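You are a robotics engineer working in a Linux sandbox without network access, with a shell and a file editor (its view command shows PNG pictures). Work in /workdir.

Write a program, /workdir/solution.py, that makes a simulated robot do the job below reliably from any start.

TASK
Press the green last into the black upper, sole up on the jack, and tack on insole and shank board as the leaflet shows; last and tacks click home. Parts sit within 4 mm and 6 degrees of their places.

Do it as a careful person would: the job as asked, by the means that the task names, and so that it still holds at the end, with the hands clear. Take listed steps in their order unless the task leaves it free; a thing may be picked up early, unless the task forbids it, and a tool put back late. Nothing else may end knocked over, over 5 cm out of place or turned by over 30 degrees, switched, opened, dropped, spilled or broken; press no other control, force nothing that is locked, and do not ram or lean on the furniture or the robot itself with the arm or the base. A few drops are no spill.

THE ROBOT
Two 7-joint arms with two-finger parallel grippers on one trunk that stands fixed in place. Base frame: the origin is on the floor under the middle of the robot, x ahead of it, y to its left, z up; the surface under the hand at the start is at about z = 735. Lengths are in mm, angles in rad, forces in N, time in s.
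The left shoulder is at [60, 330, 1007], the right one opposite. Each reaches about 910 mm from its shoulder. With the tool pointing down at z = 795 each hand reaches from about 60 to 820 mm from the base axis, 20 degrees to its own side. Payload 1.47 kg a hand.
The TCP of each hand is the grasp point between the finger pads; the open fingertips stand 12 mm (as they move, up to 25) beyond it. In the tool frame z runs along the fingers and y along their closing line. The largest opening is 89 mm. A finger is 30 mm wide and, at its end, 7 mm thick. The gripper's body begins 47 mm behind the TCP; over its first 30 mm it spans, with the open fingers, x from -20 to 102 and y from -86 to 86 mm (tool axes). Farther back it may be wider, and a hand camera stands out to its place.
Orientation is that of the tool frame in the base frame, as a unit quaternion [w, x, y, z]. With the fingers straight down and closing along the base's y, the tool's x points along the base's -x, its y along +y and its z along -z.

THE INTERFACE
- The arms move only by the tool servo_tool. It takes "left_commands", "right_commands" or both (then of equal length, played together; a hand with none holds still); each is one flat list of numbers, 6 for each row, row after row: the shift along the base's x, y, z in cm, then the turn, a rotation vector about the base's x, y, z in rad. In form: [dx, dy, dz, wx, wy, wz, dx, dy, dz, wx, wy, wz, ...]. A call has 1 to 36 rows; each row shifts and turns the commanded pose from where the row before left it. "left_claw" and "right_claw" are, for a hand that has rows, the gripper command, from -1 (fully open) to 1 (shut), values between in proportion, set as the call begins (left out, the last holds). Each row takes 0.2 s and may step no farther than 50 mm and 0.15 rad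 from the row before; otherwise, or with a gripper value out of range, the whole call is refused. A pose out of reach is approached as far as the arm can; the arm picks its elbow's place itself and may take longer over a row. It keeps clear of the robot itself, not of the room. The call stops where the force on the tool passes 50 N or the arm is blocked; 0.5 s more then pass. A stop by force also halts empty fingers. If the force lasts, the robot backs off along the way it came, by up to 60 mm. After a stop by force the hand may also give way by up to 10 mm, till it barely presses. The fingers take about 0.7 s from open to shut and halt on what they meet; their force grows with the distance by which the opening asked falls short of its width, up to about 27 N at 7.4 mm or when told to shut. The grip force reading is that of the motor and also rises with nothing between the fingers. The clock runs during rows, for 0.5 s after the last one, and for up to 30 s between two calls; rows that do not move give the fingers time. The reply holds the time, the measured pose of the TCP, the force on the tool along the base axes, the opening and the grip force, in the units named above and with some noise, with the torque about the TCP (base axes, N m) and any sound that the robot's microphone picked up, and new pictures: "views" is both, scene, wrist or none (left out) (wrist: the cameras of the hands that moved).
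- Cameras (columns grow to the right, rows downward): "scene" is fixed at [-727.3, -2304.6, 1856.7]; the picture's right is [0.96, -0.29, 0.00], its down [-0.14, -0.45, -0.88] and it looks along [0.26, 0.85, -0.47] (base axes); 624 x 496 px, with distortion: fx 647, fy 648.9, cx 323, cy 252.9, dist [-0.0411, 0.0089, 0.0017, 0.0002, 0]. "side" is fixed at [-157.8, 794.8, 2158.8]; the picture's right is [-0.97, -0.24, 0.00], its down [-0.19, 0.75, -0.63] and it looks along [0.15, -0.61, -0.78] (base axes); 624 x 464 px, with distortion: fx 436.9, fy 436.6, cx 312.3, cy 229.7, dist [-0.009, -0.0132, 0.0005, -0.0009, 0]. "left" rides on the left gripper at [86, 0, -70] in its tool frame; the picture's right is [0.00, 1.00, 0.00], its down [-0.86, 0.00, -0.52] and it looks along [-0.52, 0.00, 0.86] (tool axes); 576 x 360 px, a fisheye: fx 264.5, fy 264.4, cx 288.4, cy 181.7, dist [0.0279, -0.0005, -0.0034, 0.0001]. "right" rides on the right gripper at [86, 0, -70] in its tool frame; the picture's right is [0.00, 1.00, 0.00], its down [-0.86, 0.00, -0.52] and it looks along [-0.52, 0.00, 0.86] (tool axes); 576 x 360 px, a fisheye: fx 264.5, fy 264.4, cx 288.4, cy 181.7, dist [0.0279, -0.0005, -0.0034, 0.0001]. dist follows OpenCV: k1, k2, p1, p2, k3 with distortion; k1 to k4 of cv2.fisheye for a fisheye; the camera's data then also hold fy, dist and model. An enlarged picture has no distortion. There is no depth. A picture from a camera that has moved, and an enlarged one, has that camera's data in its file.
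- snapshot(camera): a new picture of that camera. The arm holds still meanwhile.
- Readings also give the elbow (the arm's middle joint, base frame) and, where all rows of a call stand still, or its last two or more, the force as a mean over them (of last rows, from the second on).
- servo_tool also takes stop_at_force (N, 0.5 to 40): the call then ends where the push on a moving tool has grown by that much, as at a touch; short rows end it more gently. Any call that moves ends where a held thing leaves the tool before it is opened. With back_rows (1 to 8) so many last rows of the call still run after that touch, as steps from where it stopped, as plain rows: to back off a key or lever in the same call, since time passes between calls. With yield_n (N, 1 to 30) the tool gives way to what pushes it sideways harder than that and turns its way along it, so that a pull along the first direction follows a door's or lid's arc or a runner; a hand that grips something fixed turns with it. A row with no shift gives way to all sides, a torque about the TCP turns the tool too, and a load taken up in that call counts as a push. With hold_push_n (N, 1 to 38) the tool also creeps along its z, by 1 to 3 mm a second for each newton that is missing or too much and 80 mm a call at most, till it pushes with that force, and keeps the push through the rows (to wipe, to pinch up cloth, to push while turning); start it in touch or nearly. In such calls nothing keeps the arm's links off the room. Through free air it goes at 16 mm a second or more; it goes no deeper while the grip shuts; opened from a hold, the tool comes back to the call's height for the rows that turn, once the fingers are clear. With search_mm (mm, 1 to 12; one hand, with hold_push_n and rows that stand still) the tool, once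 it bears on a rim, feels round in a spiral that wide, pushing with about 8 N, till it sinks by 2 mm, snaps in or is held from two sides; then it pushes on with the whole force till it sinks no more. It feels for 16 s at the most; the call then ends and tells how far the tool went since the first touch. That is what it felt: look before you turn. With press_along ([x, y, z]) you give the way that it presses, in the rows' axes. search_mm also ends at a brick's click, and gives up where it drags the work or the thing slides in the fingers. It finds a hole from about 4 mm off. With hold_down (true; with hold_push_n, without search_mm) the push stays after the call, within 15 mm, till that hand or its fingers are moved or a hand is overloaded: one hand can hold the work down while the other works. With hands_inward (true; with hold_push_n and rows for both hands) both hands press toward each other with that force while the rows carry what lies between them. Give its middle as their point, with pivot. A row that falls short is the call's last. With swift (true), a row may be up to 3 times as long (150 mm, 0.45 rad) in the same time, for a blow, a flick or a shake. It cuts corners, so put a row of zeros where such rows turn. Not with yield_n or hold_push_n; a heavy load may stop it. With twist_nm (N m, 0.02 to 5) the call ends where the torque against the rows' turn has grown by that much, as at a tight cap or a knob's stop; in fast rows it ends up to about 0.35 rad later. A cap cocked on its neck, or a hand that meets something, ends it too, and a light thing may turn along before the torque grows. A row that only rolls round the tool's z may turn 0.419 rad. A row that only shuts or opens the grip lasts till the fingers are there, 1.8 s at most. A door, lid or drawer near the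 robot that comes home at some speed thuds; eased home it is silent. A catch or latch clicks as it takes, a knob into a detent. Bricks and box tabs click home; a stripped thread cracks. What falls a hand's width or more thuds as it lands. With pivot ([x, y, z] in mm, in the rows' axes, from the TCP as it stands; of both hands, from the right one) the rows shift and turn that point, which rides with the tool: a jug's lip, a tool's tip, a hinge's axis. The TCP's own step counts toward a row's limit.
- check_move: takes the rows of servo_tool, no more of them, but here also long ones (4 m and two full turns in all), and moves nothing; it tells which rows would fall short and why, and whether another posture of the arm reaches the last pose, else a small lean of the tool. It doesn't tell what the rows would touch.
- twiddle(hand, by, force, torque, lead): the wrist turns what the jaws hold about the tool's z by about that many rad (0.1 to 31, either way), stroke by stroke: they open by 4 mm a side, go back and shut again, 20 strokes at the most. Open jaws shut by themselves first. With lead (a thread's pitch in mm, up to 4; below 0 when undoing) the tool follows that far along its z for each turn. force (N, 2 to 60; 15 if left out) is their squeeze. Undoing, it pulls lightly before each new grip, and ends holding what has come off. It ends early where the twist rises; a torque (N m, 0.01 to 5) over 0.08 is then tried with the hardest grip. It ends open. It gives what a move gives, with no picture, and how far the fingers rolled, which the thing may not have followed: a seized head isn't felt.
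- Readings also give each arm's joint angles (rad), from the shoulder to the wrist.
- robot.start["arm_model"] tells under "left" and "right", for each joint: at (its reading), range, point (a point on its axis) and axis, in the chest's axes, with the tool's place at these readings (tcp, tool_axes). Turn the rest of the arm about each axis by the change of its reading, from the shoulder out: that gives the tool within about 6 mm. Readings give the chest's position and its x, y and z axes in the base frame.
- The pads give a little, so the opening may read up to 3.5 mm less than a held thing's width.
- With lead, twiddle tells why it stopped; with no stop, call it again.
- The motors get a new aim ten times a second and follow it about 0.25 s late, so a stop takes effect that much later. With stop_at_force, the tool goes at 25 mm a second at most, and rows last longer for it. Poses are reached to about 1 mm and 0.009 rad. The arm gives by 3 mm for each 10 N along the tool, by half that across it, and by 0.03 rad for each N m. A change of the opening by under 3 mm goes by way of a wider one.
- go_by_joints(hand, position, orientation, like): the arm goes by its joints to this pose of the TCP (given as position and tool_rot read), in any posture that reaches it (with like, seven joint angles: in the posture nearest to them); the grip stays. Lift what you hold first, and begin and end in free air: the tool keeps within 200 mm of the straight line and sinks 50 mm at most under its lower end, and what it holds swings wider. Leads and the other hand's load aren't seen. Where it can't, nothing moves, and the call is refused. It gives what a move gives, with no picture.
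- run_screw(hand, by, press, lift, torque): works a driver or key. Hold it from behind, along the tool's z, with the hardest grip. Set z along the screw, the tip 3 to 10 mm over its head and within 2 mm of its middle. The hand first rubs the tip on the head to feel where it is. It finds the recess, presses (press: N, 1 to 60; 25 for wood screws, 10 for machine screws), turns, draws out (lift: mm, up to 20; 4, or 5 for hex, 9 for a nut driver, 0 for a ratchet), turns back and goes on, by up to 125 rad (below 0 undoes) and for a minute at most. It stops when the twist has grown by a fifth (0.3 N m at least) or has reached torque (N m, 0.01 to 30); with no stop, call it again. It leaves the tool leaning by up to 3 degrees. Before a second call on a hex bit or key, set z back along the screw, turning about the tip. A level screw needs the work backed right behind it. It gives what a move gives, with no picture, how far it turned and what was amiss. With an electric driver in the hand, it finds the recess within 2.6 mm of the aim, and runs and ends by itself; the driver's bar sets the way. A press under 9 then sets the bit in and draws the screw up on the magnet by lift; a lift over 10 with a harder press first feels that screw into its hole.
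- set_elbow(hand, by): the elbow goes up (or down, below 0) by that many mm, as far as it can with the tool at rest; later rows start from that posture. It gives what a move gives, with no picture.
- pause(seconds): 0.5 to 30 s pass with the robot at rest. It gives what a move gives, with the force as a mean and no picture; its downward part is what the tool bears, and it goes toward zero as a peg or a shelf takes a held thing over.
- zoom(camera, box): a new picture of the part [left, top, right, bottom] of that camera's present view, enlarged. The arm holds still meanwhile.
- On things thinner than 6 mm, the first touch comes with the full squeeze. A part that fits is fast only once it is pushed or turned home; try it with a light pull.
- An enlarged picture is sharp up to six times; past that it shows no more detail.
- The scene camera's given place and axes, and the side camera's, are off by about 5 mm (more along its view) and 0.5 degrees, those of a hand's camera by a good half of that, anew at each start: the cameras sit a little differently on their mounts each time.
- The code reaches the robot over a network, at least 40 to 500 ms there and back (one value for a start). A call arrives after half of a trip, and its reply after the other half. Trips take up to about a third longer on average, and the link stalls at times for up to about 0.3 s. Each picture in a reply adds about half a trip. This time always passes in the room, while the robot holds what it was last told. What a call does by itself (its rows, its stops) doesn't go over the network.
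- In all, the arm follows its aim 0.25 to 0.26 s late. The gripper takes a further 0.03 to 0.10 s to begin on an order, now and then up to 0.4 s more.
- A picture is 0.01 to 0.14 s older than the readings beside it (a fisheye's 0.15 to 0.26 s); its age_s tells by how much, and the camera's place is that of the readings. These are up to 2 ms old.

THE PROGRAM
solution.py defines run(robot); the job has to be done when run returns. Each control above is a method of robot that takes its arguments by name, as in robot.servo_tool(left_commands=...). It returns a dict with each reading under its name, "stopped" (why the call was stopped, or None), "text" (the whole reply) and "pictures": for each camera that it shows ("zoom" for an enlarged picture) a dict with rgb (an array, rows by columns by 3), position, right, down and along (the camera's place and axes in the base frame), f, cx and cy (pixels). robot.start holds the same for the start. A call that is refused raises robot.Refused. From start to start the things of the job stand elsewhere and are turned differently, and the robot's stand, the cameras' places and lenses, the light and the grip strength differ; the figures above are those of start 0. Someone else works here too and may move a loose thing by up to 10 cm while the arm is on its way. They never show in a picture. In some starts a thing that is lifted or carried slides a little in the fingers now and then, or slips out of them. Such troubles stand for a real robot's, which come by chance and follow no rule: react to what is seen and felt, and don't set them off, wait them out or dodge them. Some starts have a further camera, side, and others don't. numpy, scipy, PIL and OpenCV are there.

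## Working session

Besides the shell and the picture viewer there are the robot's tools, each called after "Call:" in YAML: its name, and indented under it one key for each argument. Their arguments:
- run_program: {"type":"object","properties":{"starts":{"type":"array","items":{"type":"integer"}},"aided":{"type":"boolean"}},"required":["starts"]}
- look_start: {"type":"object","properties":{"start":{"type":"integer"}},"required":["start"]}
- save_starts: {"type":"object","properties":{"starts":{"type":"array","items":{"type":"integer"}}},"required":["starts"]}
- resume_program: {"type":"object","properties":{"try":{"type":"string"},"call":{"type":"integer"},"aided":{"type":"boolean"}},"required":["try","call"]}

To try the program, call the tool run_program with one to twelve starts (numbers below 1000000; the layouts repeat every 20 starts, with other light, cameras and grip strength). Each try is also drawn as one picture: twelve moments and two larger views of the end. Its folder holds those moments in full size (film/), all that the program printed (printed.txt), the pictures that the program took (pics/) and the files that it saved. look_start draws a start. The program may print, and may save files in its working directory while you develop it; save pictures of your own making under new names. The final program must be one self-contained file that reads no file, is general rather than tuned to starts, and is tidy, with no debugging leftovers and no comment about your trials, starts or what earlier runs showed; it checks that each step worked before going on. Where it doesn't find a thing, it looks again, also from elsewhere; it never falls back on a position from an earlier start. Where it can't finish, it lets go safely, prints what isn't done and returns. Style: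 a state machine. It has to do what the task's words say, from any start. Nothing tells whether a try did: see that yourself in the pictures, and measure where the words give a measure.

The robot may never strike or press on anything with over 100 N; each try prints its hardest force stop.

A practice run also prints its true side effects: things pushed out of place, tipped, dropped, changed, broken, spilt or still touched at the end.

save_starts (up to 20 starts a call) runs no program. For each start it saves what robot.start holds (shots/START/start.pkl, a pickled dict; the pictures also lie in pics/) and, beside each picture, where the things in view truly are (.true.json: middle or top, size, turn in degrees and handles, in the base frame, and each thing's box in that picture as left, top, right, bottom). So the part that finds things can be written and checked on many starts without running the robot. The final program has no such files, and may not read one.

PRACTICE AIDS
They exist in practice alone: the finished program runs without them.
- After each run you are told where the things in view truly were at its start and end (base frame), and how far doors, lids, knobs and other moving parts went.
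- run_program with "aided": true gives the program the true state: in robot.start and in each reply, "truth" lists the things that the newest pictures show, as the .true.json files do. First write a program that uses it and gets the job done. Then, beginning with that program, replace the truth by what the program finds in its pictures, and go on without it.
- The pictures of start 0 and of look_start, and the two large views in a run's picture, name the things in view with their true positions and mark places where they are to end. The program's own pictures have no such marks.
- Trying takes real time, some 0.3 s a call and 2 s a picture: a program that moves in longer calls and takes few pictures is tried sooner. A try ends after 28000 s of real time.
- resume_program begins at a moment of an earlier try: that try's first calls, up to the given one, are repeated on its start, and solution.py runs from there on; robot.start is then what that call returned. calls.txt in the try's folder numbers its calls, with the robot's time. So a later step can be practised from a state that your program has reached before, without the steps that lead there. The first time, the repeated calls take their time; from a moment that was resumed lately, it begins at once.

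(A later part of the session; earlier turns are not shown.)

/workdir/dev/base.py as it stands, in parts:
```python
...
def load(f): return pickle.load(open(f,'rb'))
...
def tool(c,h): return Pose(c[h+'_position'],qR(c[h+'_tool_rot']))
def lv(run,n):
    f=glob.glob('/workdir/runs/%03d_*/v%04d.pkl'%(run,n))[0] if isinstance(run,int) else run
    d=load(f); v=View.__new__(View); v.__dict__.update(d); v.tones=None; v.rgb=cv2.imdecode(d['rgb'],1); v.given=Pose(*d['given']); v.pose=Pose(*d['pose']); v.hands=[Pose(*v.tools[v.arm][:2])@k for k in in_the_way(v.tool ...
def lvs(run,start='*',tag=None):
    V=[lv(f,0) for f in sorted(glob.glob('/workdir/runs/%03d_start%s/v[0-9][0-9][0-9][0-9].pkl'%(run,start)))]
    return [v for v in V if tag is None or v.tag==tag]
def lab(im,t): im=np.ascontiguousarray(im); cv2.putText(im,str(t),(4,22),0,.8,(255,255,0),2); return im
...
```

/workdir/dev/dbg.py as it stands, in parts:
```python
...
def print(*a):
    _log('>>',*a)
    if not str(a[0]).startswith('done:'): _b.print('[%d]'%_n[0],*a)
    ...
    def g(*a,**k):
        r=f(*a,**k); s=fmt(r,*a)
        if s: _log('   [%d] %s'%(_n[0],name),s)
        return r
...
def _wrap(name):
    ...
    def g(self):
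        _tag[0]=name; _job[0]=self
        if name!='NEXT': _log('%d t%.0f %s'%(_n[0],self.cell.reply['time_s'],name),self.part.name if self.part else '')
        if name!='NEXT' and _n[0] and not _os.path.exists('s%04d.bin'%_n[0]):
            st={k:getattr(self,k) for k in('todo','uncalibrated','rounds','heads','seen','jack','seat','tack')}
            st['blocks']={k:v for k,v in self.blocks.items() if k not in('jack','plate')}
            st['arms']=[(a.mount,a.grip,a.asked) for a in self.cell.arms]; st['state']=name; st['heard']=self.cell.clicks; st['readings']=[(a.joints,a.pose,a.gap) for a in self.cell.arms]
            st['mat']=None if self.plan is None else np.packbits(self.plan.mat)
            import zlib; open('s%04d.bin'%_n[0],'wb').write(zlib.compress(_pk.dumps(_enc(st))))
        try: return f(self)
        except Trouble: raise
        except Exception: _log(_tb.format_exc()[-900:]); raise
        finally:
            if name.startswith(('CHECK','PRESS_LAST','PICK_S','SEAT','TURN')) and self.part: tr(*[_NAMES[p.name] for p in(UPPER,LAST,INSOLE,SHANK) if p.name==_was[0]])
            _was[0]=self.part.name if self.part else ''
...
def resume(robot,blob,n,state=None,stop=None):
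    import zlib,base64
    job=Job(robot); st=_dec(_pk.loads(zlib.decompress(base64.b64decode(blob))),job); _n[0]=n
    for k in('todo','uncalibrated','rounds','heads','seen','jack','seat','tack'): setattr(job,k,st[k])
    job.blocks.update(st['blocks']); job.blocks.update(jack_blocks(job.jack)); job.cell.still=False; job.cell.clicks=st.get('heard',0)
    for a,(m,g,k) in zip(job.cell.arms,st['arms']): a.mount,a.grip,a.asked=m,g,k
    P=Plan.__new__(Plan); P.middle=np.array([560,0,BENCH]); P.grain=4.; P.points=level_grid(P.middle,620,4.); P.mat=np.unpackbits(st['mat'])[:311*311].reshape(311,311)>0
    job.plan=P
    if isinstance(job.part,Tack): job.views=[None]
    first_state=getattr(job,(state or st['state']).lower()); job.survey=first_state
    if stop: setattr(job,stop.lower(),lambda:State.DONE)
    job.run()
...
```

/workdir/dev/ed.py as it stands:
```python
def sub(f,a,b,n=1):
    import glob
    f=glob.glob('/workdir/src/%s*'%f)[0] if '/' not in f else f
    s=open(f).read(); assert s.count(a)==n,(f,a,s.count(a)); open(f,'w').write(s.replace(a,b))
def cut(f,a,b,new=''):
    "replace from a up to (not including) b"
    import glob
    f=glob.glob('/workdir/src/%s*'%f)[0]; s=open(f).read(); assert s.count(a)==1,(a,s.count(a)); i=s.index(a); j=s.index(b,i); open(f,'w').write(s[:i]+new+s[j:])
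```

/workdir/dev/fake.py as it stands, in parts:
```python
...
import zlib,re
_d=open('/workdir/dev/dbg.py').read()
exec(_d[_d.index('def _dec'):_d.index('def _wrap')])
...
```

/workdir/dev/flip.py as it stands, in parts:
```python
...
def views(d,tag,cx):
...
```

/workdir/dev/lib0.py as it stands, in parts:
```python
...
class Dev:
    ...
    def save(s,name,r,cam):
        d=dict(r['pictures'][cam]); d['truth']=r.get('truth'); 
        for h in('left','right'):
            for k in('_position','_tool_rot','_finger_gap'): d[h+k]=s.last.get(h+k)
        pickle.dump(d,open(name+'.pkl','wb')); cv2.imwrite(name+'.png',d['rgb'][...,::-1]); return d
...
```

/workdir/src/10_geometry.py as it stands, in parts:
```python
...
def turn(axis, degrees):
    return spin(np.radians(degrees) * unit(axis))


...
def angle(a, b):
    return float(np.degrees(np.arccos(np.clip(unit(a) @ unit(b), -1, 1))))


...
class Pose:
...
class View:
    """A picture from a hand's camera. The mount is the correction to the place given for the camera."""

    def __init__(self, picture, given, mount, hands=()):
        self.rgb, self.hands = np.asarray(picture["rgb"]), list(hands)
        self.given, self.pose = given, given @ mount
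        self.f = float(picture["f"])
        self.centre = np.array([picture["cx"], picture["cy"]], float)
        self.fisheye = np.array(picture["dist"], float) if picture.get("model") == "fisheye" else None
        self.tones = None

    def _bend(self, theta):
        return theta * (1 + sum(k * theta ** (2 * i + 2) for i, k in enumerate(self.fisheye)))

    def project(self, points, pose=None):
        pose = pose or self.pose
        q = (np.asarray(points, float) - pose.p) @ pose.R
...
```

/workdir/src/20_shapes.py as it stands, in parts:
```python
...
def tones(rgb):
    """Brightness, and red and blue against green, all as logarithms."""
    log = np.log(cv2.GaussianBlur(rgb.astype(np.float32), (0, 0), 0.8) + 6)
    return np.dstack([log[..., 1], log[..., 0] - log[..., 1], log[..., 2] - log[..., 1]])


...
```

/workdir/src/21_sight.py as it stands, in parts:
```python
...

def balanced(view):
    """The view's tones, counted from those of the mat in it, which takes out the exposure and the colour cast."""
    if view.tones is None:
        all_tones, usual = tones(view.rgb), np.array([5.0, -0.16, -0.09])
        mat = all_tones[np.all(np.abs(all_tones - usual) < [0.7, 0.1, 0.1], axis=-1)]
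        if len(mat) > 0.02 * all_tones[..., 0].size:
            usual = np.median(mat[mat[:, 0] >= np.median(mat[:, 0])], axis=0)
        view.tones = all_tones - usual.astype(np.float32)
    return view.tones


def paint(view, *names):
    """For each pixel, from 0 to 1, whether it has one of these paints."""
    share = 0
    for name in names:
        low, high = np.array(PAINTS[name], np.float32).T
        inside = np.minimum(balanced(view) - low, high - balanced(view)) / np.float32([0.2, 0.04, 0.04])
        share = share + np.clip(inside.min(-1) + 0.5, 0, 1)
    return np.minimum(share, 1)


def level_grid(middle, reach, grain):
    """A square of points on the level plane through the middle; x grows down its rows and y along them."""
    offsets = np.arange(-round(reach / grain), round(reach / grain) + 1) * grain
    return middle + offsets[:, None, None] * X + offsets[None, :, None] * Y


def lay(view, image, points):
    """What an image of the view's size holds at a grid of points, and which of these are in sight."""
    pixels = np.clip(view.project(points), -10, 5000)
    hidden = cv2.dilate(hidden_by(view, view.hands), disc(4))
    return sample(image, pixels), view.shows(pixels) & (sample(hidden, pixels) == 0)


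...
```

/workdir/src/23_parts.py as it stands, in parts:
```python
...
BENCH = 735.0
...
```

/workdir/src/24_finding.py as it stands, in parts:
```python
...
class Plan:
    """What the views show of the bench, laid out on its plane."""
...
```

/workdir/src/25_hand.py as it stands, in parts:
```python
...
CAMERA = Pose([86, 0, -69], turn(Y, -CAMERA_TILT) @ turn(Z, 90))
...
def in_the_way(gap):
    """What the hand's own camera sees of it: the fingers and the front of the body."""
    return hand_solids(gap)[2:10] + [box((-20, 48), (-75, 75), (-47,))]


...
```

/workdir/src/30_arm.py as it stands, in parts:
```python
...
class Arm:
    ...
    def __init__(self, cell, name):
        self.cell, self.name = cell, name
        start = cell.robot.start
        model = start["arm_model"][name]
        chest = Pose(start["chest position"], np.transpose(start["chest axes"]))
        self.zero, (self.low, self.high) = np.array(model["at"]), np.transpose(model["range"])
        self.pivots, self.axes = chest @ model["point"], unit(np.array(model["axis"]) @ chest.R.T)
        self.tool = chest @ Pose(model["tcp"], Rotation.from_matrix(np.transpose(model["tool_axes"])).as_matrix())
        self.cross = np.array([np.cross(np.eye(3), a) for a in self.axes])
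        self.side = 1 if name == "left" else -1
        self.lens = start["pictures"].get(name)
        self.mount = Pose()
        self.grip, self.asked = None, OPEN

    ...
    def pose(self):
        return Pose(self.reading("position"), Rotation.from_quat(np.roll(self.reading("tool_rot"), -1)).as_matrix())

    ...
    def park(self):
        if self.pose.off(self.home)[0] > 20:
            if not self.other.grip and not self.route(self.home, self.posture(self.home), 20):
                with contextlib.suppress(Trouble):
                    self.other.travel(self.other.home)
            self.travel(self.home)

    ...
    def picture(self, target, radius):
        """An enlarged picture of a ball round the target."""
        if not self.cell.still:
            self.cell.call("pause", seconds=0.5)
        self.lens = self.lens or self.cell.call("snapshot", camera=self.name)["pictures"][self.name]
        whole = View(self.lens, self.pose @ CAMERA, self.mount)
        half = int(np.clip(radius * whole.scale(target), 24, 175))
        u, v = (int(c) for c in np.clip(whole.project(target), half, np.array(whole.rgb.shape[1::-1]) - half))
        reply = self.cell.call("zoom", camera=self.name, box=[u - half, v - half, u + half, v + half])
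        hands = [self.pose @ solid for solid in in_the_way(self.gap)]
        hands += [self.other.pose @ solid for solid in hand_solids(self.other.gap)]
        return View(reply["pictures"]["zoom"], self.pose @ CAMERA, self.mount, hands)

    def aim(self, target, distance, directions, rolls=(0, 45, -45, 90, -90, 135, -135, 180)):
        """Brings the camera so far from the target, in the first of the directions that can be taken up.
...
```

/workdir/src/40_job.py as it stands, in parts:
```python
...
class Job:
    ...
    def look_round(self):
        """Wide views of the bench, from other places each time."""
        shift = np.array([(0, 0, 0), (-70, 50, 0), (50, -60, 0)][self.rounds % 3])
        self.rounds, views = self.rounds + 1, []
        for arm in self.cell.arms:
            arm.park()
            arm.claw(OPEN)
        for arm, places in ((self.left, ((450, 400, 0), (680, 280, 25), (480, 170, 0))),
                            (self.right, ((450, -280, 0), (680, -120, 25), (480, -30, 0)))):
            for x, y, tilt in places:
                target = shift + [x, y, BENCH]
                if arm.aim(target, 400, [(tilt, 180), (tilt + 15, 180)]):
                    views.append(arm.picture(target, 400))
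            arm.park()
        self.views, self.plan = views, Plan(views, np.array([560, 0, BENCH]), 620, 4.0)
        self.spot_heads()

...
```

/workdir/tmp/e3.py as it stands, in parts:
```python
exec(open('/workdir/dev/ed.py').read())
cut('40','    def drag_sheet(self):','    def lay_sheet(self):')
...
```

Call:
save_starts:
  starts: [60,61,62,63,64,65,66,67,68,69,70,71,72,73,74,75,76,77,78,79]

```text
shots/60: start.pkl, pics/000_scene.true.json, pics/000_right.true.json, pics/000_left.true.json, pics/000_side.true.json
shots/61: start.pkl, pics/000_scene.true.json, pics/000_right.true.json, pics/000_left.true.json, pics/000_side.true.json
shots/62: start.pkl, pics/000_scene.true.json, pics/000_right.true.json, pics/000_left.true.json, pics/000_side.true.json
shots/63: start.pkl, pics/000_scene.true.json, pics/000_right.true.json, pics/000_left.true.json, pics/000_side.true.json
shots/64: start.pkl, pics/000_scene.true.json, pics/000_right.true.json, pics/000_left.true.json, pics/000_side.true.json
shots/65: start.pkl, pics/000_scene.true.json, pics/000_right.true.json, pics/000_left.true.json, pics/000_side.true.json
shots/66: start.pkl, pics/000_scene.true.json, pics/000_right.true.json, pics/000_left.true.json, pics/000_side.true.json
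shots/67: start.pkl, pics/000_scene.true.json, pics/000_right.true.json, pics/000_left.true.json, pics/000_side.true.json
shots/68: start.pkl, pics/000_scene.true.json, pics/000_right.true.json, pics/000_left.true.json, pics/000_side.true.json
shots/69: start.pkl, pics/000_scene.true.json, pics/000_right.true.json, pics/000_left.true.json, pics/000_side.true.json
shots/70: start.pkl, pics/000_scene.true.json, pics/000_right.true.json, pics/000_left.true.json, pics/000_side.true.json
shots/71: start.pkl, pics/000_scene.true.json, pics/000_right.true.json, pics/000_left.true.json, pics/000_side.true.json
shots/72: start.pkl, pics/000_scene.true.json, pics/000_right.true.json, pics/000_left.true.json, pics/000_side.true.json
shots/73: start.pkl, pics/000_scene.true.json, pics/000_right.true.json, pics/000_left.true.json, pics/000_side.true.json
shots/74: start.pkl, pics/000_scene.true.json, pics/000_right.true.json, pics/000_left.true.json, pics/000_side.true.json
shots/75: start.pkl, pics/000_scene.true.json, pics/000_right.true.json, pics/000_left.true.json, pics/000_side.true.json
shots/76: start.pkl, pics/000_scene.true.json, pics/000_right.true.json, pics/000_left.true.json, pics/000_side.true.json
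shots/77: start.pkl, pics/000_scene.true.json, pics/000_right.true.json, pics/000_left.true.json, pics/000_side.true.json
shots/78: start.pkl, pics/000_scene.true.json, pics/000_right.true.json, pics/000_left.true.json, pics/000_side.true.json
shots/79: start.pkl, pics/000_scene.true.json, pics/000_right.true.json, pics/000_left.true.json, pics/000_side.true.json
```

Call:
save_starts:
  starts: [80,81,82,83,84,85,86,87,88,89,90,91,92,93,94,95,96,97,98,99]

```text
shots/80: start.pkl, pics/000_scene.true.json, pics/000_right.true.json, pics/000_left.true.json, pics/000_side.true.json
shots/81: start.pkl, pics/000_scene.true.json, pics/000_right.true.json, pics/000_left.true.json, pics/000_side.true.json
shots/82: start.pkl, pics/000_scene.true.json, pics/000_right.true.json, pics/000_left.true.json, pics/000_side.true.json
shots/83: start.pkl, pics/000_scene.true.json, pics/000_right.true.json, pics/000_left.true.json, pics/000_side.true.json
shots/84: start.pkl, pics/000_scene.true.json, pics/000_right.true.json, pics/000_left.true.json, pics/000_side.true.json
shots/85: start.pkl, pics/000_scene.true.json, pics/000_right.true.json, pics/000_left.true.json, pics/000_side.true.json
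shots/86: start.pkl, pics/000_scene.true.json, pics/000_right.true.json, pics/000_left.true.json, pics/000_side.true.json
shots/87: start.pkl, pics/000_scene.true.json, pics/000_right.true.json, pics/000_left.true.json, pics/000_side.true.json
shots/88: start.pkl, pics/000_scene.true.json, pics/000_right.true.json, pics/000_left.true.json, pics/000_side.true.json
shots/89: start.pkl, pics/000_scene.true.json, pics/000_right.true.json, pics/000_left.true.json, pics/000_side.true.json
shots/90: start.pkl, pics/000_scene.true.json, pics/000_right.true.json, pics/000_left.true.json, pics/000_side.true.json
shots/91: start.pkl, pics/000_scene.true.json, pics/000_right.true.json, pics/000_left.true.json, pics/000_side.true.json
shots/92: start.pkl, pics/000_scene.true.json, pics/000_right.true.json, pics/000_left.true.json, pics/000_side.true.json
shots/93: start.pkl, pics/000_scene.true.json, pics/000_right.true.json, pics/000_left.true.json, pics/000_side.true.json
shots/94: start.pkl, pics/000_scene.true.json, pics/000_right.true.json, pics/000_left.true.json, pics/000_side.true.json
shots/95: start.pkl, pics/000_scene.true.json, pics/000_right.true.json, pics/000_left.true.json, pics/000_side.true.json
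shots/96: start.pkl, pics/000_scene.true.json, pics/000_right.true.json, pics/000_left.true.json, pics/000_side.true.json
shots/97: start.pkl, pics/000_scene.true.json, pics/000_right.true.json, pics/000_left.true.json, pics/000_side.true.json
shots/98: start.pkl, pics/000_scene.true.json, pics/000_right.true.json, pics/000_left.true.json, pics/000_side.true.json
shots/99: start.pkl, pics/000_scene.true.json, pics/000_right.true.json, pics/000_left.true.json, pics/000_side.true.json
```

```bash
cd /workdir && cat > dev/t_cast.py <<'E'
exec(open('/workdir/dev/base.py').read())
def startview(s,cam):
    st=load('shots/%d/start.pkl'%s); p=st['pictures'][cam]
    return View(p,tool(st,cam)@CAMERA,Pose(),[tool(st,cam)@k for k in in_the_way(89)])
def truth(s):
    T={}
    for f in glob.glob('shots/%d/pics/*.true.json'%s):
        d=json.load(open(f))
        for t in (d if isinstance(d,list) else [v for v in d.values() if isinstance(v,list) and v and isinstance(v[0],dict)][0]): T.setdefault(t['name'],t)
    return T
def mode(t):
    H,a,b=np.histogram2d(t[:,1],t[:,2],[np.arange(-.6,.3,.01),np.arange(-.6,.4,.01)])
    H=cv2.GaussianBlur(H,(0,0),1.5); i,j=np.unravel_index(H.argmax(),H.shape); c=np.array([a[i],b[j]])+.005
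    m=t[np.all(np.abs(t[:,1:]-c)<.04,1)]; return np.median(m[m[:,0]>=np.median(m[:,0])],0),len(m)
if __name__=='__main__':
  R=[]
  for s in list(range(20))+list(range(40,100)):
    T=truth(s); ins=np.array(T['punched insole']['centre']); up=np.array(T['moulded upper']['centre'])
    for cam in('left','right'):
        v=startview(s,cam); g=level_grid(np.r_[ins[0],ins[1]+60,BENCH],430,4.); g=g[np.abs(g[...,0]-ins[0])<150]
        t,seen=lay(v,tones(v.rgb),g[None]); t=t[seen]
        t=t[(t[:,0]>4.2)&(t[:,1]+t[:,2]*.0<.05)]
        if len(t)<500: continue
        m,n=mode(t); R.append([s,cam=='left',*m,n,len(t)])
  R=np.array(R); np.save('tmp/casts.npy',R); R=R[R[:,5]>800]
  print(len(R)); print(np.percentile(R[:,2:5],[0,2,10,50,90,98,100],axis=0)); print(np.corrcoef(R[:,2:5].T))
  for k in(2,3,4): o=R[np.argsort(R[:,k])]; print(o[:4],o[-4:],sep='\n')
E
python dev/t_cast.py
```

```text
160
[[ 4.72 -0.24 -0.21]
 [ 4.76 -0.23 -0.17]
 [ 4.81 -0.19 -0.15]
 [ 4.96 -0.15 -0.11]
 [ 5.11 -0.1  -0.06]
 [ 5.18 -0.08 -0.03]
 [ 5.32 -0.05 -0.01]]
[[ 1.    0.16  0.01]
 [ 0.16  1.   -0.73]
 [ 0.01 -0.73  1.  ]]
[[  95.      0.      4.72   -0.18   -0.06 3419.   5226.  ]
 [  88.      0.      4.74   -0.13   -0.14 3018.   4308.  ]
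 [  15.      0.      4.74   -0.16   -0.13 2664.   4210.  ]
 [  61.      1.      4.75   -0.14   -0.16 3306.   4905.  ]]
[[   7.      0.      5.19   -0.17   -0.07 4013.   6911.  ]
 [   1.      0.      5.19   -0.15   -0.14 3636.   7297.  ]
 [  83.      0.      5.21   -0.13   -0.1  4325.   7864.  ]
 [  97.      1.      5.32   -0.15   -0.11 4735.   8698.  ]]
[[  49.      0.      5.     -0.24   -0.06 3307.   7133.  ]
 [  45.      0.      4.87   -0.24   -0.01 3590.   6770.  ]
 [  49.      1.      5.04   -0.23   -0.03 4063.   7542.  ]
 [  95.      1.      4.78   -0.23   -0.01 3953.   6642.  ]]
[[  82.      0.      4.91   -0.08   -0.16 3226.   4254.  ]
 [  98.      0.      5.15   -0.07   -0.14 3428.   5907.  ]
 [  91.      0.      5.1    -0.06   -0.18 3546.   5665.  ]
 [  87.      1.      5.11   -0.05   -0.12 4613.   5689.  ]]
[[  47.      1.      4.97   -0.11   -0.21 4190.   6025.  ]
 [  71.      1.      4.83   -0.08   -0.18 3486.   4496.  ]
 [  91.      0.      5.1    -0.06   -0.18 3546.   5665.  ]
 [  48.      0.      4.78   -0.11   -0.17 3680.   5558.  ]]
[[  75.      1.      4.99   -0.17   -0.03 4130.   6776.  ]
 [  96.      1.      5.04   -0.23   -0.01 4135.   7347.  ]
 [  45.      0.      4.87   -0.24   -0.01 3590.   6770.  ]
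 [  95.      1.      4.78   -0.23   -0.01 3953.   6642.  ]]
```

```bash
cd /workdir && cat > dev/t_cast2.py <<'E'
exec(open('/workdir/dev/t_cast.py').read().split("if __name__")[0])
for run,s,top in ((32,31,48),(32,21,130),(32,28,60)):
  for v in lvs(run,s):
    if v.n>top: break
    t=tones(v.rgb)[::2,::2].reshape(-1,3); k=t[(t[:,0]>4.3)&(t[:,1]+t[:,2]<-.14)&(t[:,1]<0)]
    if len(k)<50: print(s,v.n,v.arm,'none'); continue
    m,n=mode(k); print(s,v.n,v.arm[0],v.tag[:5],m,'%.2f'%(n/len(t)),'used',(tones(v.rgb)-balanced(v))[0,0])
E
python dev/t_cast2.py
```

```text
31 5 l SURVE [ 5.1  -0.16 -0.04] 0.13 used [ 5.09 -0.16 -0.04]
31 8 l SURVE [ 4.51 -0.26 -0.09] 0.23 used [ 4.92 -0.17 -0.05]
31 11 l SURVE [ 5.01 -0.16 -0.05] 0.20 used [ 5.01 -0.16 -0.05]
31 15 r SURVE [ 5.3  -0.28  0.02] 0.23 used [ 5.56 -0.13  0.  ]
31 18 r SURVE [ 5.21 -0.28  0.02] 0.20 used [ 5.   -0.16 -0.09]
31 21 r SURVE [ 5.17 -0.28  0.02] 0.29 used [ 5.   -0.16 -0.09]
31 25 l SURVE [ 4.98 -0.16 -0.05] 0.32 used [ 4.98 -0.16 -0.05]
31 29 r CALIB [ 5.08 -0.28  0.01] 0.26 used [ 5.   -0.16 -0.09]
31 32 r CALIB [ 5.09 -0.29  0.01] 0.25 used [ 5.   -0.16 -0.09]
31 35 r CALIB [ 5.09 -0.28  0.01] 0.25 used [ 5.   -0.16 -0.09]
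31 38 r CALIB [ 5.19 -0.28  0.01] 0.22 used [ 5.   -0.16 -0.09]
31 41 r CALIB [ 5.2  -0.28  0.02] 0.26 used [ 5.   -0.16 -0.09]
31 44 r CALIB [ 5.15 -0.28  0.01] 0.28 used [ 5.   -0.16 -0.09]
31 47 r CALIB [ 5.08 -0.28  0.01] 0.21 used [ 5.   -0.16 -0.09]
21 5 l SURVE [ 5.22 -0.14 -0.09] 0.14 used [ 5.2  -0.14 -0.09]
21 8 l SURVE [ 5.09 -0.14 -0.09] 0.11 used [ 4.97 -0.15 -0.1 ]
21 11 l SURVE [ 5.08 -0.14 -0.09] 0.21 used [ 5.07 -0.14 -0.1 ]
21 15 r SURVE [ 5.34 -0.15 -0.08] 0.27 used [ 5.33 -0.15 -0.09]
21 18 r SURVE [ 5.25 -0.16 -0.08] 0.25 used [ 5.23 -0.15 -0.08]
21 21 r SURVE [ 5.27 -0.15 -0.08] 0.29 used [ 5.26 -0.15 -0.08]
21 25 l SURVE [ 5.17 -0.14 -0.1 ] 0.39 used [ 5.17 -0.14 -0.1 ]
21 29 r CALIB [ 5.1  -0.16 -0.09] 0.26 used [ 5.1  -0.16 -0.09]
21 32 r CALIB [ 5.09 -0.16 -0.09] 0.24 used [ 5.08 -0.16 -0.1 ]
21 35 r CALIB [ 5.26 -0.16 -0.09] 0.29 used [ 5.25 -0.16 -0.09]
21 38 r CALIB [ 5.23 -0.16 -0.09] 0.28 used [ 5.23 -0.16 -0.09]
21 41 r CALIB [ 5.27 -0.15 -0.08] 0.26 used [ 5.26 -0.15 -0.08]
21 44 r CALIB [ 5.02 -0.15 -0.09] 0.30 used [ 5.02 -0.15 -0.09]
21 47 r CALIB [ 5.11 -0.15 -0.09] 0.22 used [ 5.11 -0.15 -0.09]
21 51 l CALIB [ 4.92 -0.15 -0.1 ] 0.25 used [ 4.92 -0.15 -0.1 ]
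21 54 l CALIB [ 5.05 -0.14 -0.1 ] 0.28 used [ 5.05 -0.14 -0.1 ]
21 57 l CALIB [ 5.1  -0.15 -0.1 ] 0.28 used [ 5.1  -0.15 -0.1 ]
21 60 l CALIB [ 5.07 -0.15 -0.1 ] 0.27 used [ 5.07 -0.15 -0.1 ]
21 67 l CALIB [ 4.96 -0.15 -0.11] 0.26 used [ 4.96 -0.15 -0.11]
21 70 l CALIB [ 5.12 -0.14 -0.1 ] 0.27 used [ 5.12 -0.14 -0.1 ]
21 73 l CALIB [ 4.95 -0.14 -0.1 ] 0.19 used [ 4.95 -0.14 -0.1 ]
21 77 l PICK_ [ 5.02 -0.14 -0.1 ] 0.33 used [ 5.02 -0.14 -0.1 ]
21 80 l PICK_ [ 5.14 -0.14 -0.09] 0.25 used [ 5.12 -0.14 -0.09]
21 83 l PICK_ [ 4.91 -0.15 -0.1 ] 0.24 used [ 4.9  -0.15 -0.1 ]
21 86 l PICK_ [ 4.91 -0.15 -0.1 ] 0.08 used [ 4.63 -0.14 -0.1 ]
21 94 r TURN_ [ 5.05 -0.15 -0.09] 0.15 used [ 5.04 -0.15 -0.09]
21 97 r TURN_ [ 5.05 -0.17 -0.1 ] 0.12 used [ 4.95 -0.17 -0.1 ]
21 107 l SEAT_ [ 5.17 -0.14 -0.09] 0.10 used [ 5.12 -0.14 -0.09]
21 110 l SEAT_ [ 5.13 -0.14 -0.09] 0.18 used [ 5.1  -0.14 -0.09]
21 119 l CHECK [ 5.03 -0.14 -0.09] 0.28 used [ 5.02 -0.14 -0.09]
21 122 l CHECK [ 5.1  -0.14 -0.1 ] 0.38 used [ 5.09 -0.14 -0.1 ]
21 125 l PICK_ [ 4.96 -0.15 -0.1 ] 0.39 used [ 4.95 -0.15 -0.1 ]
21 128 l PICK_ [ 5.   -0.15 -0.09] 0.28 used [ 4.99 -0.15 -0.09]
28 5 l SURVE [ 5.02 -0.19 -0.12] 0.21 used [ 5.   -0.19 -0.12]
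28 8 l SURVE [ 4.92 -0.2  -0.12] 0.14 used [ 4.9  -0.19 -0.12]
28 11 l SURVE [ 4.98 -0.19 -0.12] 0.24 used [ 4.96 -0.19 -0.12]
28 15 r SURVE [ 5.05 -0.16 -0.11] 0.26 used [ 5.05 -0.16 -0.12]
28 18 r SURVE [ 4.58 -0.24 -0.15] 0.21 used [ 5.1  -0.16 -0.12]
28 21 r SURVE [ 5.12 -0.16 -0.11] 0.29 used [ 5.12 -0.16 -0.11]
28 25 l SURVE [ 4.85 -0.19 -0.13] 0.32 used [ 4.85 -0.19 -0.13]
28 29 r CALIB [ 4.81 -0.16 -0.13] 0.30 used [ 4.81 -0.16 -0.13]
28 32 r CALIB [ 4.87 -0.17 -0.13] 0.21 used [ 4.86 -0.17 -0.13]
28 35 r CALIB [ 4.92 -0.16 -0.13] 0.26 used [ 4.91 -0.16 -0.13]
28 38 r CALIB [ 4.84 -0.17 -0.13] 0.19 used [ 4.83 -0.17 -0.13]
28 41 r CALIB [ 4.95 -0.16 -0.13] 0.33 used [ 4.95 -0.16 -0.13]
28 44 r CALIB [ 4.94 -0.16 -0.13] 0.29 used [ 4.93 -0.16 -0.13]
28 47 r CALIB [ 4.74 -0.16 -0.13] 0.26 used [ 4.74 -0.16 -0.13]
28 51 l CALIB [ 4.83 -0.19 -0.13] 0.30 used [ 4.82 -0.19 -0.13]
28 55 l CALIB [ 4.95 -0.19 -0.13] 0.26 used [ 4.95 -0.19 -0.13]
28 59 l CALIB [ 4.84 -0.19 -0.13] 0.27 used [ 4.84 -0.19 -0.13]
```

```bash
cd /workdir && cat > tmp/e4.py <<'E'
exec(open('/workdir/dev/ed.py').read())
cut('21','def balanced(view):','def paint(view','''def mat_tones(views):
    """The tones that the mat has in one camera's wide views: those of the commonest light, greenish paint."""
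    found = np.concatenate([tones(view.rgb)[::2, ::2].reshape(-1, 3) for view in views])
    bright, red, blue = found.T
    found = found[(bright > 4.5) & (red < 0.03) & (np.abs(red + blue + 0.27) < 0.15)]
    edges = np.arange(-0.5, 0.2, 0.01)
    counts = np.histogram2d(*found.T[1:], edges, weights=np.exp(2 * found[:, 0]))[0]
    peak = np.unravel_index(cv2.GaussianBlur(counts, (0, 0), 1.5).argmax(), counts.shape)
    return lit_mat(found, np.r_[5.0, edges[list(peak)] + 0.005])


def lit_mat(found, usual):
    """The tones of the brighter half of the mat among those found, if there is enough of it; else the usual ones."""
    mat = found[np.all(np.abs(found - usual) < [0.7, 0.07, 0.07], axis=-1)]
    return np.median(mat[mat[:, 0] >= np.median(mat[:, 0])], axis=0) if len(mat) > 0.02 * len(found) else usual


def balanced(view):
    """The view's tones, counted from those of the mat in it, which takes out the exposure and the colour cast."""
    if view.tones is None:
        found = tones(view.rgb)
        view.tones = found - np.float32(lit_mat(found.reshape(-1, 3), view.mat))
    return view.tones


''')
sub('10','''    """A picture from a hand's camera. The mount is the correction to the place given for the camera."""

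    def __init__(self, picture, given, mount, hands=()):
        self.rgb, self.hands = np.asarray(picture["rgb"]), list(hands)
''','''    """A picture from a hand's camera.

    The mount is the correction to the place given for the camera; mat holds the tones that the mat usually has in it.
    """

    def __init__(self, picture, given, mount, mat=None, hands=()):
        self.rgb, self.mat, self.hands = np.asarray(picture["rgb"]), mat, list(hands)
''')
sub('30','self.pose @ CAMERA, self.mount, hands)','self.pose @ CAMERA, self.mount, self.mat, hands)')
sub('30','''        self.mount = Pose()
''','''        self.mount, self.mat = Pose(), None
''')
sub('40','''            for x, y, tilt in places:
                target = shift + [x, y, BENCH]
                if arm.aim(target, 400, [(tilt, 180), (tilt + 15, 180)]):
                    views.append(arm.picture(target, 400))
            arm.park()
''','''            targets = [(shift + [x, y, BENCH], [(tilt, 180), (tilt + 15, 180)]) for x, y, tilt in places]
            own = [arm.picture(target, 400) for target, directions in targets if arm.aim(target, 400, directions)]
            arm.park()
            for view in own:
                arm.mat = view.mat = mat_tones(own)
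            views += own
''')
E
python tmp/e4.py
python - <<'E'
import re
s=open('/workdir/dev/base.py').read()
s=s.replace("v.tones=None; v.rgb=cv2","v.tones=None; v.mat=d.get('mat'); v.rgb=cv2")
s=s.replace("""    return [v for v in V if tag is None""","""    for a in('left','right'):
        W=[v for v in V if v.arm==a and v.mat is None]
        m=mat_tones(W[:3]) if W else None
        for v in W: v.mat=m
    return [v for v in V if tag is None""")
open('/workdir/dev/base.py','w').write(s)
s=open('/workdir/dev/dbg.py').read()
s=s.replace("st['arms']=[(a.mount,a.grip,a.asked) for a in self.cell.arms];","st['arms']=[(a.mount,a.grip,a.asked) for a in self.cell.arms]; st['mats']=[a.mat for a in self.cell.arms];")
s=s.replace("    P=Plan.__new__(Plan); P.middle","    for a,m in zip(job.cell.arms,st.get('mats',[np.array([5,-.16,-.1])]*2)): a.mat=m\n    P=Plan.__new__(Plan); P.middle")
open('/workdir/dev/dbg.py','w').write(s)
s=open('/workdir/dev/t_cast.py').read()
s=s.replace("Pose(),[tool","Pose(),None,[tool")
open('/workdir/dev/t_cast.py','w').write(s)
E
cat > dev/t_cast3.py <<'E'
exec(open('/workdir/dev/t_cast.py').read().split("if __name__")[0])
R=np.load('tmp/casts.npy'); bad=0
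for r in R:
    m=mat_tones([startview(int(r[0]),'left' if r[1] else 'right')])
    if np.abs(m-r[2:5])[1:].max()>.02 or abs(m[0]-r[2])>.15: print(r[:5],m); bad+=1
print('bad',bad,'of',len(R))
for d in sorted(glob.glob('runs/032_*')+glob.glob('runs/027_*')):
    V=[lv(f,0) for f in sorted(glob.glob(d+'/v00[0-7]*.pkl'))]; out=[]
    for a in('left','right'):
        W=[v for v in V if v.arm==a]; m=mat_tones(W[:3]); c=mat_tones([v for v in W if v.tag=='CALIBRATE'] or W[3:]); out+=[m,(c-m)[1:]]
    print(d[5:],*out)
E
python dev/t_cast3.py
```

```text
[ 1.    1.    5.11 -0.15 -0.1 ] [ 5.26 -0.15 -0.1 ]
[ 1.    0.    5.19 -0.15 -0.14] [ 5.4  -0.15 -0.13]
[ 2.    0.    4.87 -0.14 -0.12] [ 5.08 -0.13 -0.1 ]
[ 3.    1.    4.91 -0.15 -0.13] [ 5.07 -0.15 -0.12]
[ 3.    0.    5.   -0.16 -0.12] [ 5.25 -0.15 -0.1 ]
[ 4.    0.    4.87 -0.21 -0.07] [ 5.1  -0.2  -0.06]
[ 5.    0.    4.93 -0.17 -0.1 ] [ 5.11 -0.16 -0.08]
[ 8.    0.    4.81 -0.16 -0.08] [ 5.05 -0.15 -0.07]
[ 9.    1.    4.93 -0.18 -0.06] [ 5.09 -0.17 -0.05]
[ 9.    0.    4.82 -0.22 -0.03] [ 5.09 -0.22 -0.02]
[10.    0.    4.92 -0.16 -0.11] [ 5.11 -0.16 -0.1 ]
[11.    0.    4.96 -0.12 -0.16] [ 5.16 -0.12 -0.14]
[12.    1.    5.17 -0.15 -0.1 ] [ 5.32 -0.14 -0.1 ]
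[12.    0.    5.17 -0.16 -0.1 ] [ 5.36 -0.16 -0.1 ]
[13.    1.    4.96 -0.18 -0.07] [ 5.16 -0.17 -0.07]
[13.    0.    4.93 -0.18 -0.07] [ 5.2  -0.17 -0.06]
[14.    1.    4.92 -0.18 -0.1 ] [ 5.12 -0.18 -0.09]
[14.    0.    4.87 -0.15 -0.13] [ 5.12 -0.14 -0.12]
[15.    1.    4.87 -0.16 -0.12] [ 5.12 -0.16 -0.11]
[15.    0.    4.74 -0.16 -0.13] [ 5.03 -0.16 -0.11]
[16.    0.    4.81 -0.12 -0.13] [ 5.06 -0.11 -0.11]
[19.    1.    4.96 -0.11 -0.12] [ 5.13 -0.11 -0.12]
[19.    0.    4.78 -0.14 -0.12] [ 4.96 -0.13 -0.11]
[40.    0.    4.93 -0.13 -0.15] [ 5.11 -0.12 -0.14]
[41.    0.    5.   -0.17 -0.05] [ 5.21 -0.17 -0.05]
[42.    1.    5.   -0.18 -0.09] [ 5.19 -0.17 -0.08]
[42.    0.    4.91 -0.21 -0.07] [ 5.19 -0.2  -0.06]
[43.    0.    4.77 -0.16 -0.08] [ 5.   -0.14 -0.06]
[44.    0.    4.98 -0.14 -0.08] [ 5.2  -0.14 -0.07]
[45.    0.    4.87 -0.24 -0.01] [ 5.09 -0.23 -0.  ]
[46.    0.    4.84 -0.16 -0.11] [ 5.04 -0.16 -0.1 ]
[48.    0.    4.78 -0.11 -0.17] [ 4.94 -0.11 -0.16]
[49.    0.    5.   -0.24 -0.06] [ 5.2  -0.23 -0.05]
[50.    0.    5.09 -0.17 -0.1 ] [ 5.27 -0.16 -0.1 ]
[51.    0.    4.87 -0.19 -0.06] [ 5.05 -0.19 -0.05]
[52.    1.    4.86 -0.17 -0.08] [ 5.04 -0.16 -0.07]
[52.    0.    4.8  -0.23 -0.06] [ 5.01 -0.23 -0.05]
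[53.    1.    5.08 -0.11 -0.13] [ 5.25 -0.11 -0.12]
[53.    0.    5.08 -0.1  -0.15] [ 5.31 -0.09 -0.13]
[54.    1.    4.89 -0.18 -0.11] [ 5.17 -0.17 -0.1 ]
[54.    0.    4.84 -0.15 -0.1 ] [ 5.08 -0.14 -0.09]
[55.    1.    5.01 -0.12 -0.12] [ 5.17 -0.11 -0.12]
[55.    0.    4.79 -0.14 -0.11] [ 5.03 -0.14 -0.1 ]
[56.    1.    4.96 -0.14 -0.13] [ 5.12 -0.13 -0.12]
[56.    0.    4.82 -0.15 -0.13] [ 5.11 -0.14 -0.11]
[57.    0.    5.1  -0.2  -0.08] [ 5.26 -0.19 -0.07]
[58.    0.    4.97 -0.15 -0.1 ] [ 5.15 -0.15 -0.09]
[59.    1.    5.   -0.14 -0.15] [ 5.23 -0.13 -0.14]
[59.    0.    4.96 -0.16 -0.14] [ 5.31 -0.15 -0.12]
[60.    0.    5.01 -0.19 -0.08] [ 5.2  -0.17 -0.07]
[61.    0.    4.77 -0.14 -0.14] [ 4.95 -0.13 -0.13]
[62.    0.    4.79 -0.09 -0.16] [ 5.01 -0.08 -0.15]
[63.    1.    4.93 -0.12 -0.12] [ 5.08 -0.12 -0.12]
[63.    0.    4.9  -0.12 -0.15] [ 5.08 -0.11 -0.13]
[64.    0.    5.05 -0.17 -0.12] [ 5.27 -0.16 -0.11]
[65.    0.    4.92 -0.19 -0.13] [ 5.18 -0.18 -0.11]
[66.    0.    5.01 -0.15 -0.12] [ 5.19 -0.15 -0.11]
[68.    0.    4.9  -0.17 -0.09] [ 5.12 -0.16 -0.08]
[69.    1.    5.   -0.14 -0.09] [ 5.17 -0.14 -0.08]
[69.    0.    4.88 -0.12 -0.13] [ 5.12 -0.11 -0.11]
[70.    0.    5.06 -0.16 -0.13] [ 5.3  -0.15 -0.12]
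[72.    0.    4.86 -0.21 -0.07] [ 5.03 -0.2  -0.06]
[73.    1.    4.96 -0.16 -0.12] [ 5.15 -0.16 -0.11]
[73.    0.    5.   -0.1  -0.14] [ 5.2  -0.1  -0.13]
[74.    1.    4.85 -0.19 -0.04] [ 5.01 -0.19 -0.04]
[74.    0.    4.8  -0.18 -0.07] [ 5.06 -0.17 -0.06]
[75.    1.    4.99 -0.17 -0.03] [ 5.18 -0.17 -0.03]
[75.    0.    4.96 -0.13 -0.07] [ 5.28 -0.13 -0.06]
[76.    0.    4.94 -0.1  -0.12] [ 5.22 -0.09 -0.11]
[77.    0.    5.08 -0.13 -0.09] [ 5.29 -0.13 -0.09]
[78.    0.    4.98 -0.12 -0.12] [ 5.16 -0.11 -0.11]
[79.    1.    5.08 -0.09 -0.12] [ 5.25 -0.1  -0.11]
[79.    0.    5.05 -0.09 -0.11] [ 5.29 -0.09 -0.11]
[81.    0.    4.88 -0.13 -0.14] [ 5.11 -0.12 -0.13]
[82.    1.    4.97 -0.1  -0.12] [ 5.18 -0.1  -0.11]
[82.    0.    4.91 -0.08 -0.16] [ 5.16 -0.07 -0.15]
[83.    0.    5.21 -0.13 -0.1 ] [ 5.4  -0.13 -0.09]
[84.    1.    4.94 -0.14 -0.1 ] [ 5.12 -0.14 -0.09]
[84.    0.    4.78 -0.14 -0.1 ] [ 5.03 -0.15 -0.1 ]
[86.    0.    4.84 -0.18 -0.09] [ 5.15 -0.17 -0.08]
[88.    0.    4.74 -0.13 -0.14] [ 5.02 -0.12 -0.12]
[89.    0.    5.15 -0.11 -0.14] [ 5.35 -0.1  -0.13]
[90.    1.    4.95 -0.12 -0.15] [ 5.11 -0.11 -0.14]
[90.    0.    4.94 -0.15 -0.11] [ 5.21 -0.14 -0.09]
[92.    0.    5.03 -0.17 -0.07] [ 5.22 -0.16 -0.06]
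[93.    1.    5.13 -0.18 -0.04] [ 5.31 -0.18 -0.04]
[93.    0.    4.93 -0.19 -0.06] [ 5.17 -0.19 -0.05]
[94.    1.    5.04 -0.17 -0.14] [ 5.27 -0.16 -0.12]
[94.    0.    4.86 -0.15 -0.15] [ 5.11 -0.14 -0.13]
[95.    1.    4.78 -0.23 -0.01] [ 4.95 -0.24 -0.01]
[95.    0.    4.72 -0.18 -0.06] [ 4.94 -0.18 -0.05]
[96.    0.    4.8  -0.18 -0.04] [ 5.1  -0.18 -0.03]
[97.    0.    5.09 -0.19 -0.1 ] [ 5.29 -0.19 -0.09]
[99.    1.    5.02 -0.11 -0.12] [ 5.23 -0.11 -0.12]
[99.    0.    4.92 -0.14 -0.11] [ 5.2  -0.14 -0.1 ]
bad 95 of 160
027_start0 [ 4.99 -0.15 -0.08] [-0. -0.] [ 5.31 -0.21 -0.03] [-0.01 -0.  ]
027_start10 [ 5.   -0.12 -0.09] [-0.01 -0.01] [ 5.17 -0.16 -0.09] [-0.   -0.01]
027_start12 [ 5.26 -0.14 -0.09] [-0.01 -0.01] [ 5.42 -0.15 -0.09] [-0.   -0.01]
027_start13 [ 5.04 -0.17 -0.06] [-0.01 -0.01] [ 5.16 -0.17 -0.06] [-0.01 -0.01]
027_start14 [ 5.14 -0.17 -0.08] [-0.01 -0.01] [ 5.2  -0.13 -0.11] [-0.01 -0.01]
027_start15 [ 5.05 -0.16 -0.11] [-0.   -0.01] [ 5.18 -0.15 -0.11] [-0.01 -0.01]
027_start16 [ 5.05 -0.13 -0.1 ] [ 0.   -0.01] [ 5.18 -0.11 -0.11] [-0.   -0.01]
027_start17 [ 5.1  -0.1  -0.12] [-0.01 -0.01] [ 5.09 -0.09 -0.15] [-0.01 -0.02]
027_start18 [ 5.06 -0.13 -0.16] [ 0. -0.] [ 5.13 -0.12 -0.13] [-0.   -0.01]
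027_start19 [ 5.   -0.11 -0.12] [-0.01 -0.01] [ 5.01 -0.13 -0.1 ] [-0.01 -0.02]
027_start4 [ 5.1  -0.16 -0.08] [ 0.   -0.01] [ 5.24 -0.2  -0.05] [-0.   -0.01]
027_start7 [ 5.17 -0.17 -0.05] [-0.   -0.01] [ 5.34 -0.17 -0.07] [-0. -0.]
032_start21 [ 5.14 -0.14 -0.09] [-0.01 -0.01] [ 5.28 -0.15 -0.08] [-0.   -0.01]
032_start22 [ 5.01 -0.12 -0.11] [-0.   -0.01] [ 5.15 -0.18 -0.07] [-0.01 -0.02]
032_start23 [ 5.15 -0.15 -0.1 ] [ 0.01 -0.01] [ 5.27 -0.1  -0.13] [ 0. -0.]
032_start25 [ 4.97 -0.17 -0.09] [-0. -0.] [ 5.19 -0.18 -0.08] [-0.01 -0.01]
032_start26 [ 5.18 -0.13 -0.07] [-0.   -0.01] [ 5.26 -0.13 -0.09] [-0.   -0.01]
032_start27 [ 5.04 -0.12 -0.13] [-0.   -0.01] [ 5.17 -0.12 -0.09] [-0.   -0.01]
032_start28 [ 4.98 -0.19 -0.12] [-0.   -0.01] [ 5.1  -0.16 -0.11] [-0.01 -0.02]
032_start29 [ 5.19 -0.16 -0.09] [-0.01 -0.01] [ 5.23 -0.12 -0.11] [-0.   -0.01]
032_start30 [ 5.23 -0.13 -0.1 ] [-0.   -0.01] [ 5.22 -0.14 -0.12] [ 0.   -0.01]
032_start31 [ 5.06 -0.16 -0.04] [-0. -0.] [ 5.23 -0.28  0.02] [-0. -0.]
032_start36 [ 4.99 -0.14 -0.1 ] [ 0.01 -0.01] [ 5.31 -0.12 -0.1 ] [ 0.   -0.01]
032_start38 [ 5.33 -0.13 -0.1 ] [-0. -0.] [ 5.31 -0.13 -0.11] [ 0. -0.]
```

```bash
cd /workdir && python - <<'E'
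exec(open('/workdir/dev/ed.py').read())
sub('21','''    return lit_mat(found, np.r_[5.0, edges[list(peak)] + 0.005])
''','''    return lit_mat(found, np.r_[5.0, edges[list(peak)] + 0.005]) - [0.15, 0, 0]  # a hand that is near shades the mat
''')
E
cat > dev/t_paint.py <<'E'
exec(open('/workdir/dev/t_cast.py').read().split("if __name__")[0])
S={}
for s in list(range(20))+list(range(40,100)):
    T=truth(s)
    for cam in('left','right'):
        v=startview(s,cam); v.mat=mat_tones([v]); B=balanced(v)
        def at(name,pts,paints,key=None):
            if name not in T: return
            t=T[name]; P=Pose(t['centre'],turn(Z,t['yaw']))@np.array(pts,float)
            if angle(P[0]-v.pose.p,-Z)>45: return
            b,seen=lay(v,B,P[None]); sh=lay(v,paint(v,*paints),P[None])[0]
            if seen.all(): S.setdefault(key or name,[]).append([s,*np.median(b[0],0),sh.mean()])
        g=lambda xs,ys,z:[(x,y,z) for x in xs for y in ys]
        at('punched insole',g((-70,-50,-30,55,90),(-10,0,10),1.5),['white'])
        at('shank board',g((-25,-10,10,25),(-8,0,8),1.5),['red'])
        at('tack-holed last',g((30,50,70,90),(-12,0,12),-10),['green'])
        at('moulded upper',g((40,60,80),(-12,0,12),-5),['black','dark'])
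for k,R in S.items():
    R=np.array(R); print(k,len(R)); print(np.percentile(R[:,1:],[0,5,50,95,100],axis=0).T); print('worst',R[np.argsort(R[:,4])[:4]][:,[0,4]].tolist())
E
python dev/t_paint.py
```

```text
punched insole 150
[[-0.26 -0.18 -0.01  0.18  0.28]
 [ 0.14  0.14  0.14  0.16  0.16]
 [ 0.1   0.1   0.11  0.12  0.13]
 [ 0.93  1.    1.    1.    1.  ]]
worst [[65.0, 0.9332757592201233], [97.0, 0.9995257258415222], [1.0, 1.0], [0.0, 1.0]]
shank board 144
[[-1.35 -1.23 -1.06 -0.8  -0.72]
 [ 0.87  0.89  0.91  0.94  0.95]
 [-0.04 -0.03 -0.02 -0.01 -0.  ]
 [ 1.    1.    1.    1.    1.  ]]
worst [[0.0, 1.0], [1.0, 1.0], [1.0, 1.0], [2.0, 1.0]]
tack-holed last 68
[[-1.09 -0.96 -0.74 -0.56 -0.54]
 [ 0.    0.01  0.02  0.03  0.05]
 [-0.1  -0.09 -0.09 -0.08 -0.07]
 [ 0.89  0.93  0.99  1.    1.  ]]
worst [[55.0, 0.8857848048210144], [75.0, 0.9108602404594421], [83.0, 0.9270439147949219], [57.0, 0.932098388671875]]
moulded upper 79
[[-1.66 -1.57 -1.45 -1.32 -1.28]
 [ 0.11  0.12  0.14  0.15  0.16]
 [ 0.1   0.11  0.13  0.15  0.17]
 [ 0.79  0.9   1.    1.    1.  ]]
worst [[96.0, 0.7858710885047913], [55.0, 0.8453457355499268], [75.0, 0.873954713344574], [95.0, 0.9032202959060669]]
```

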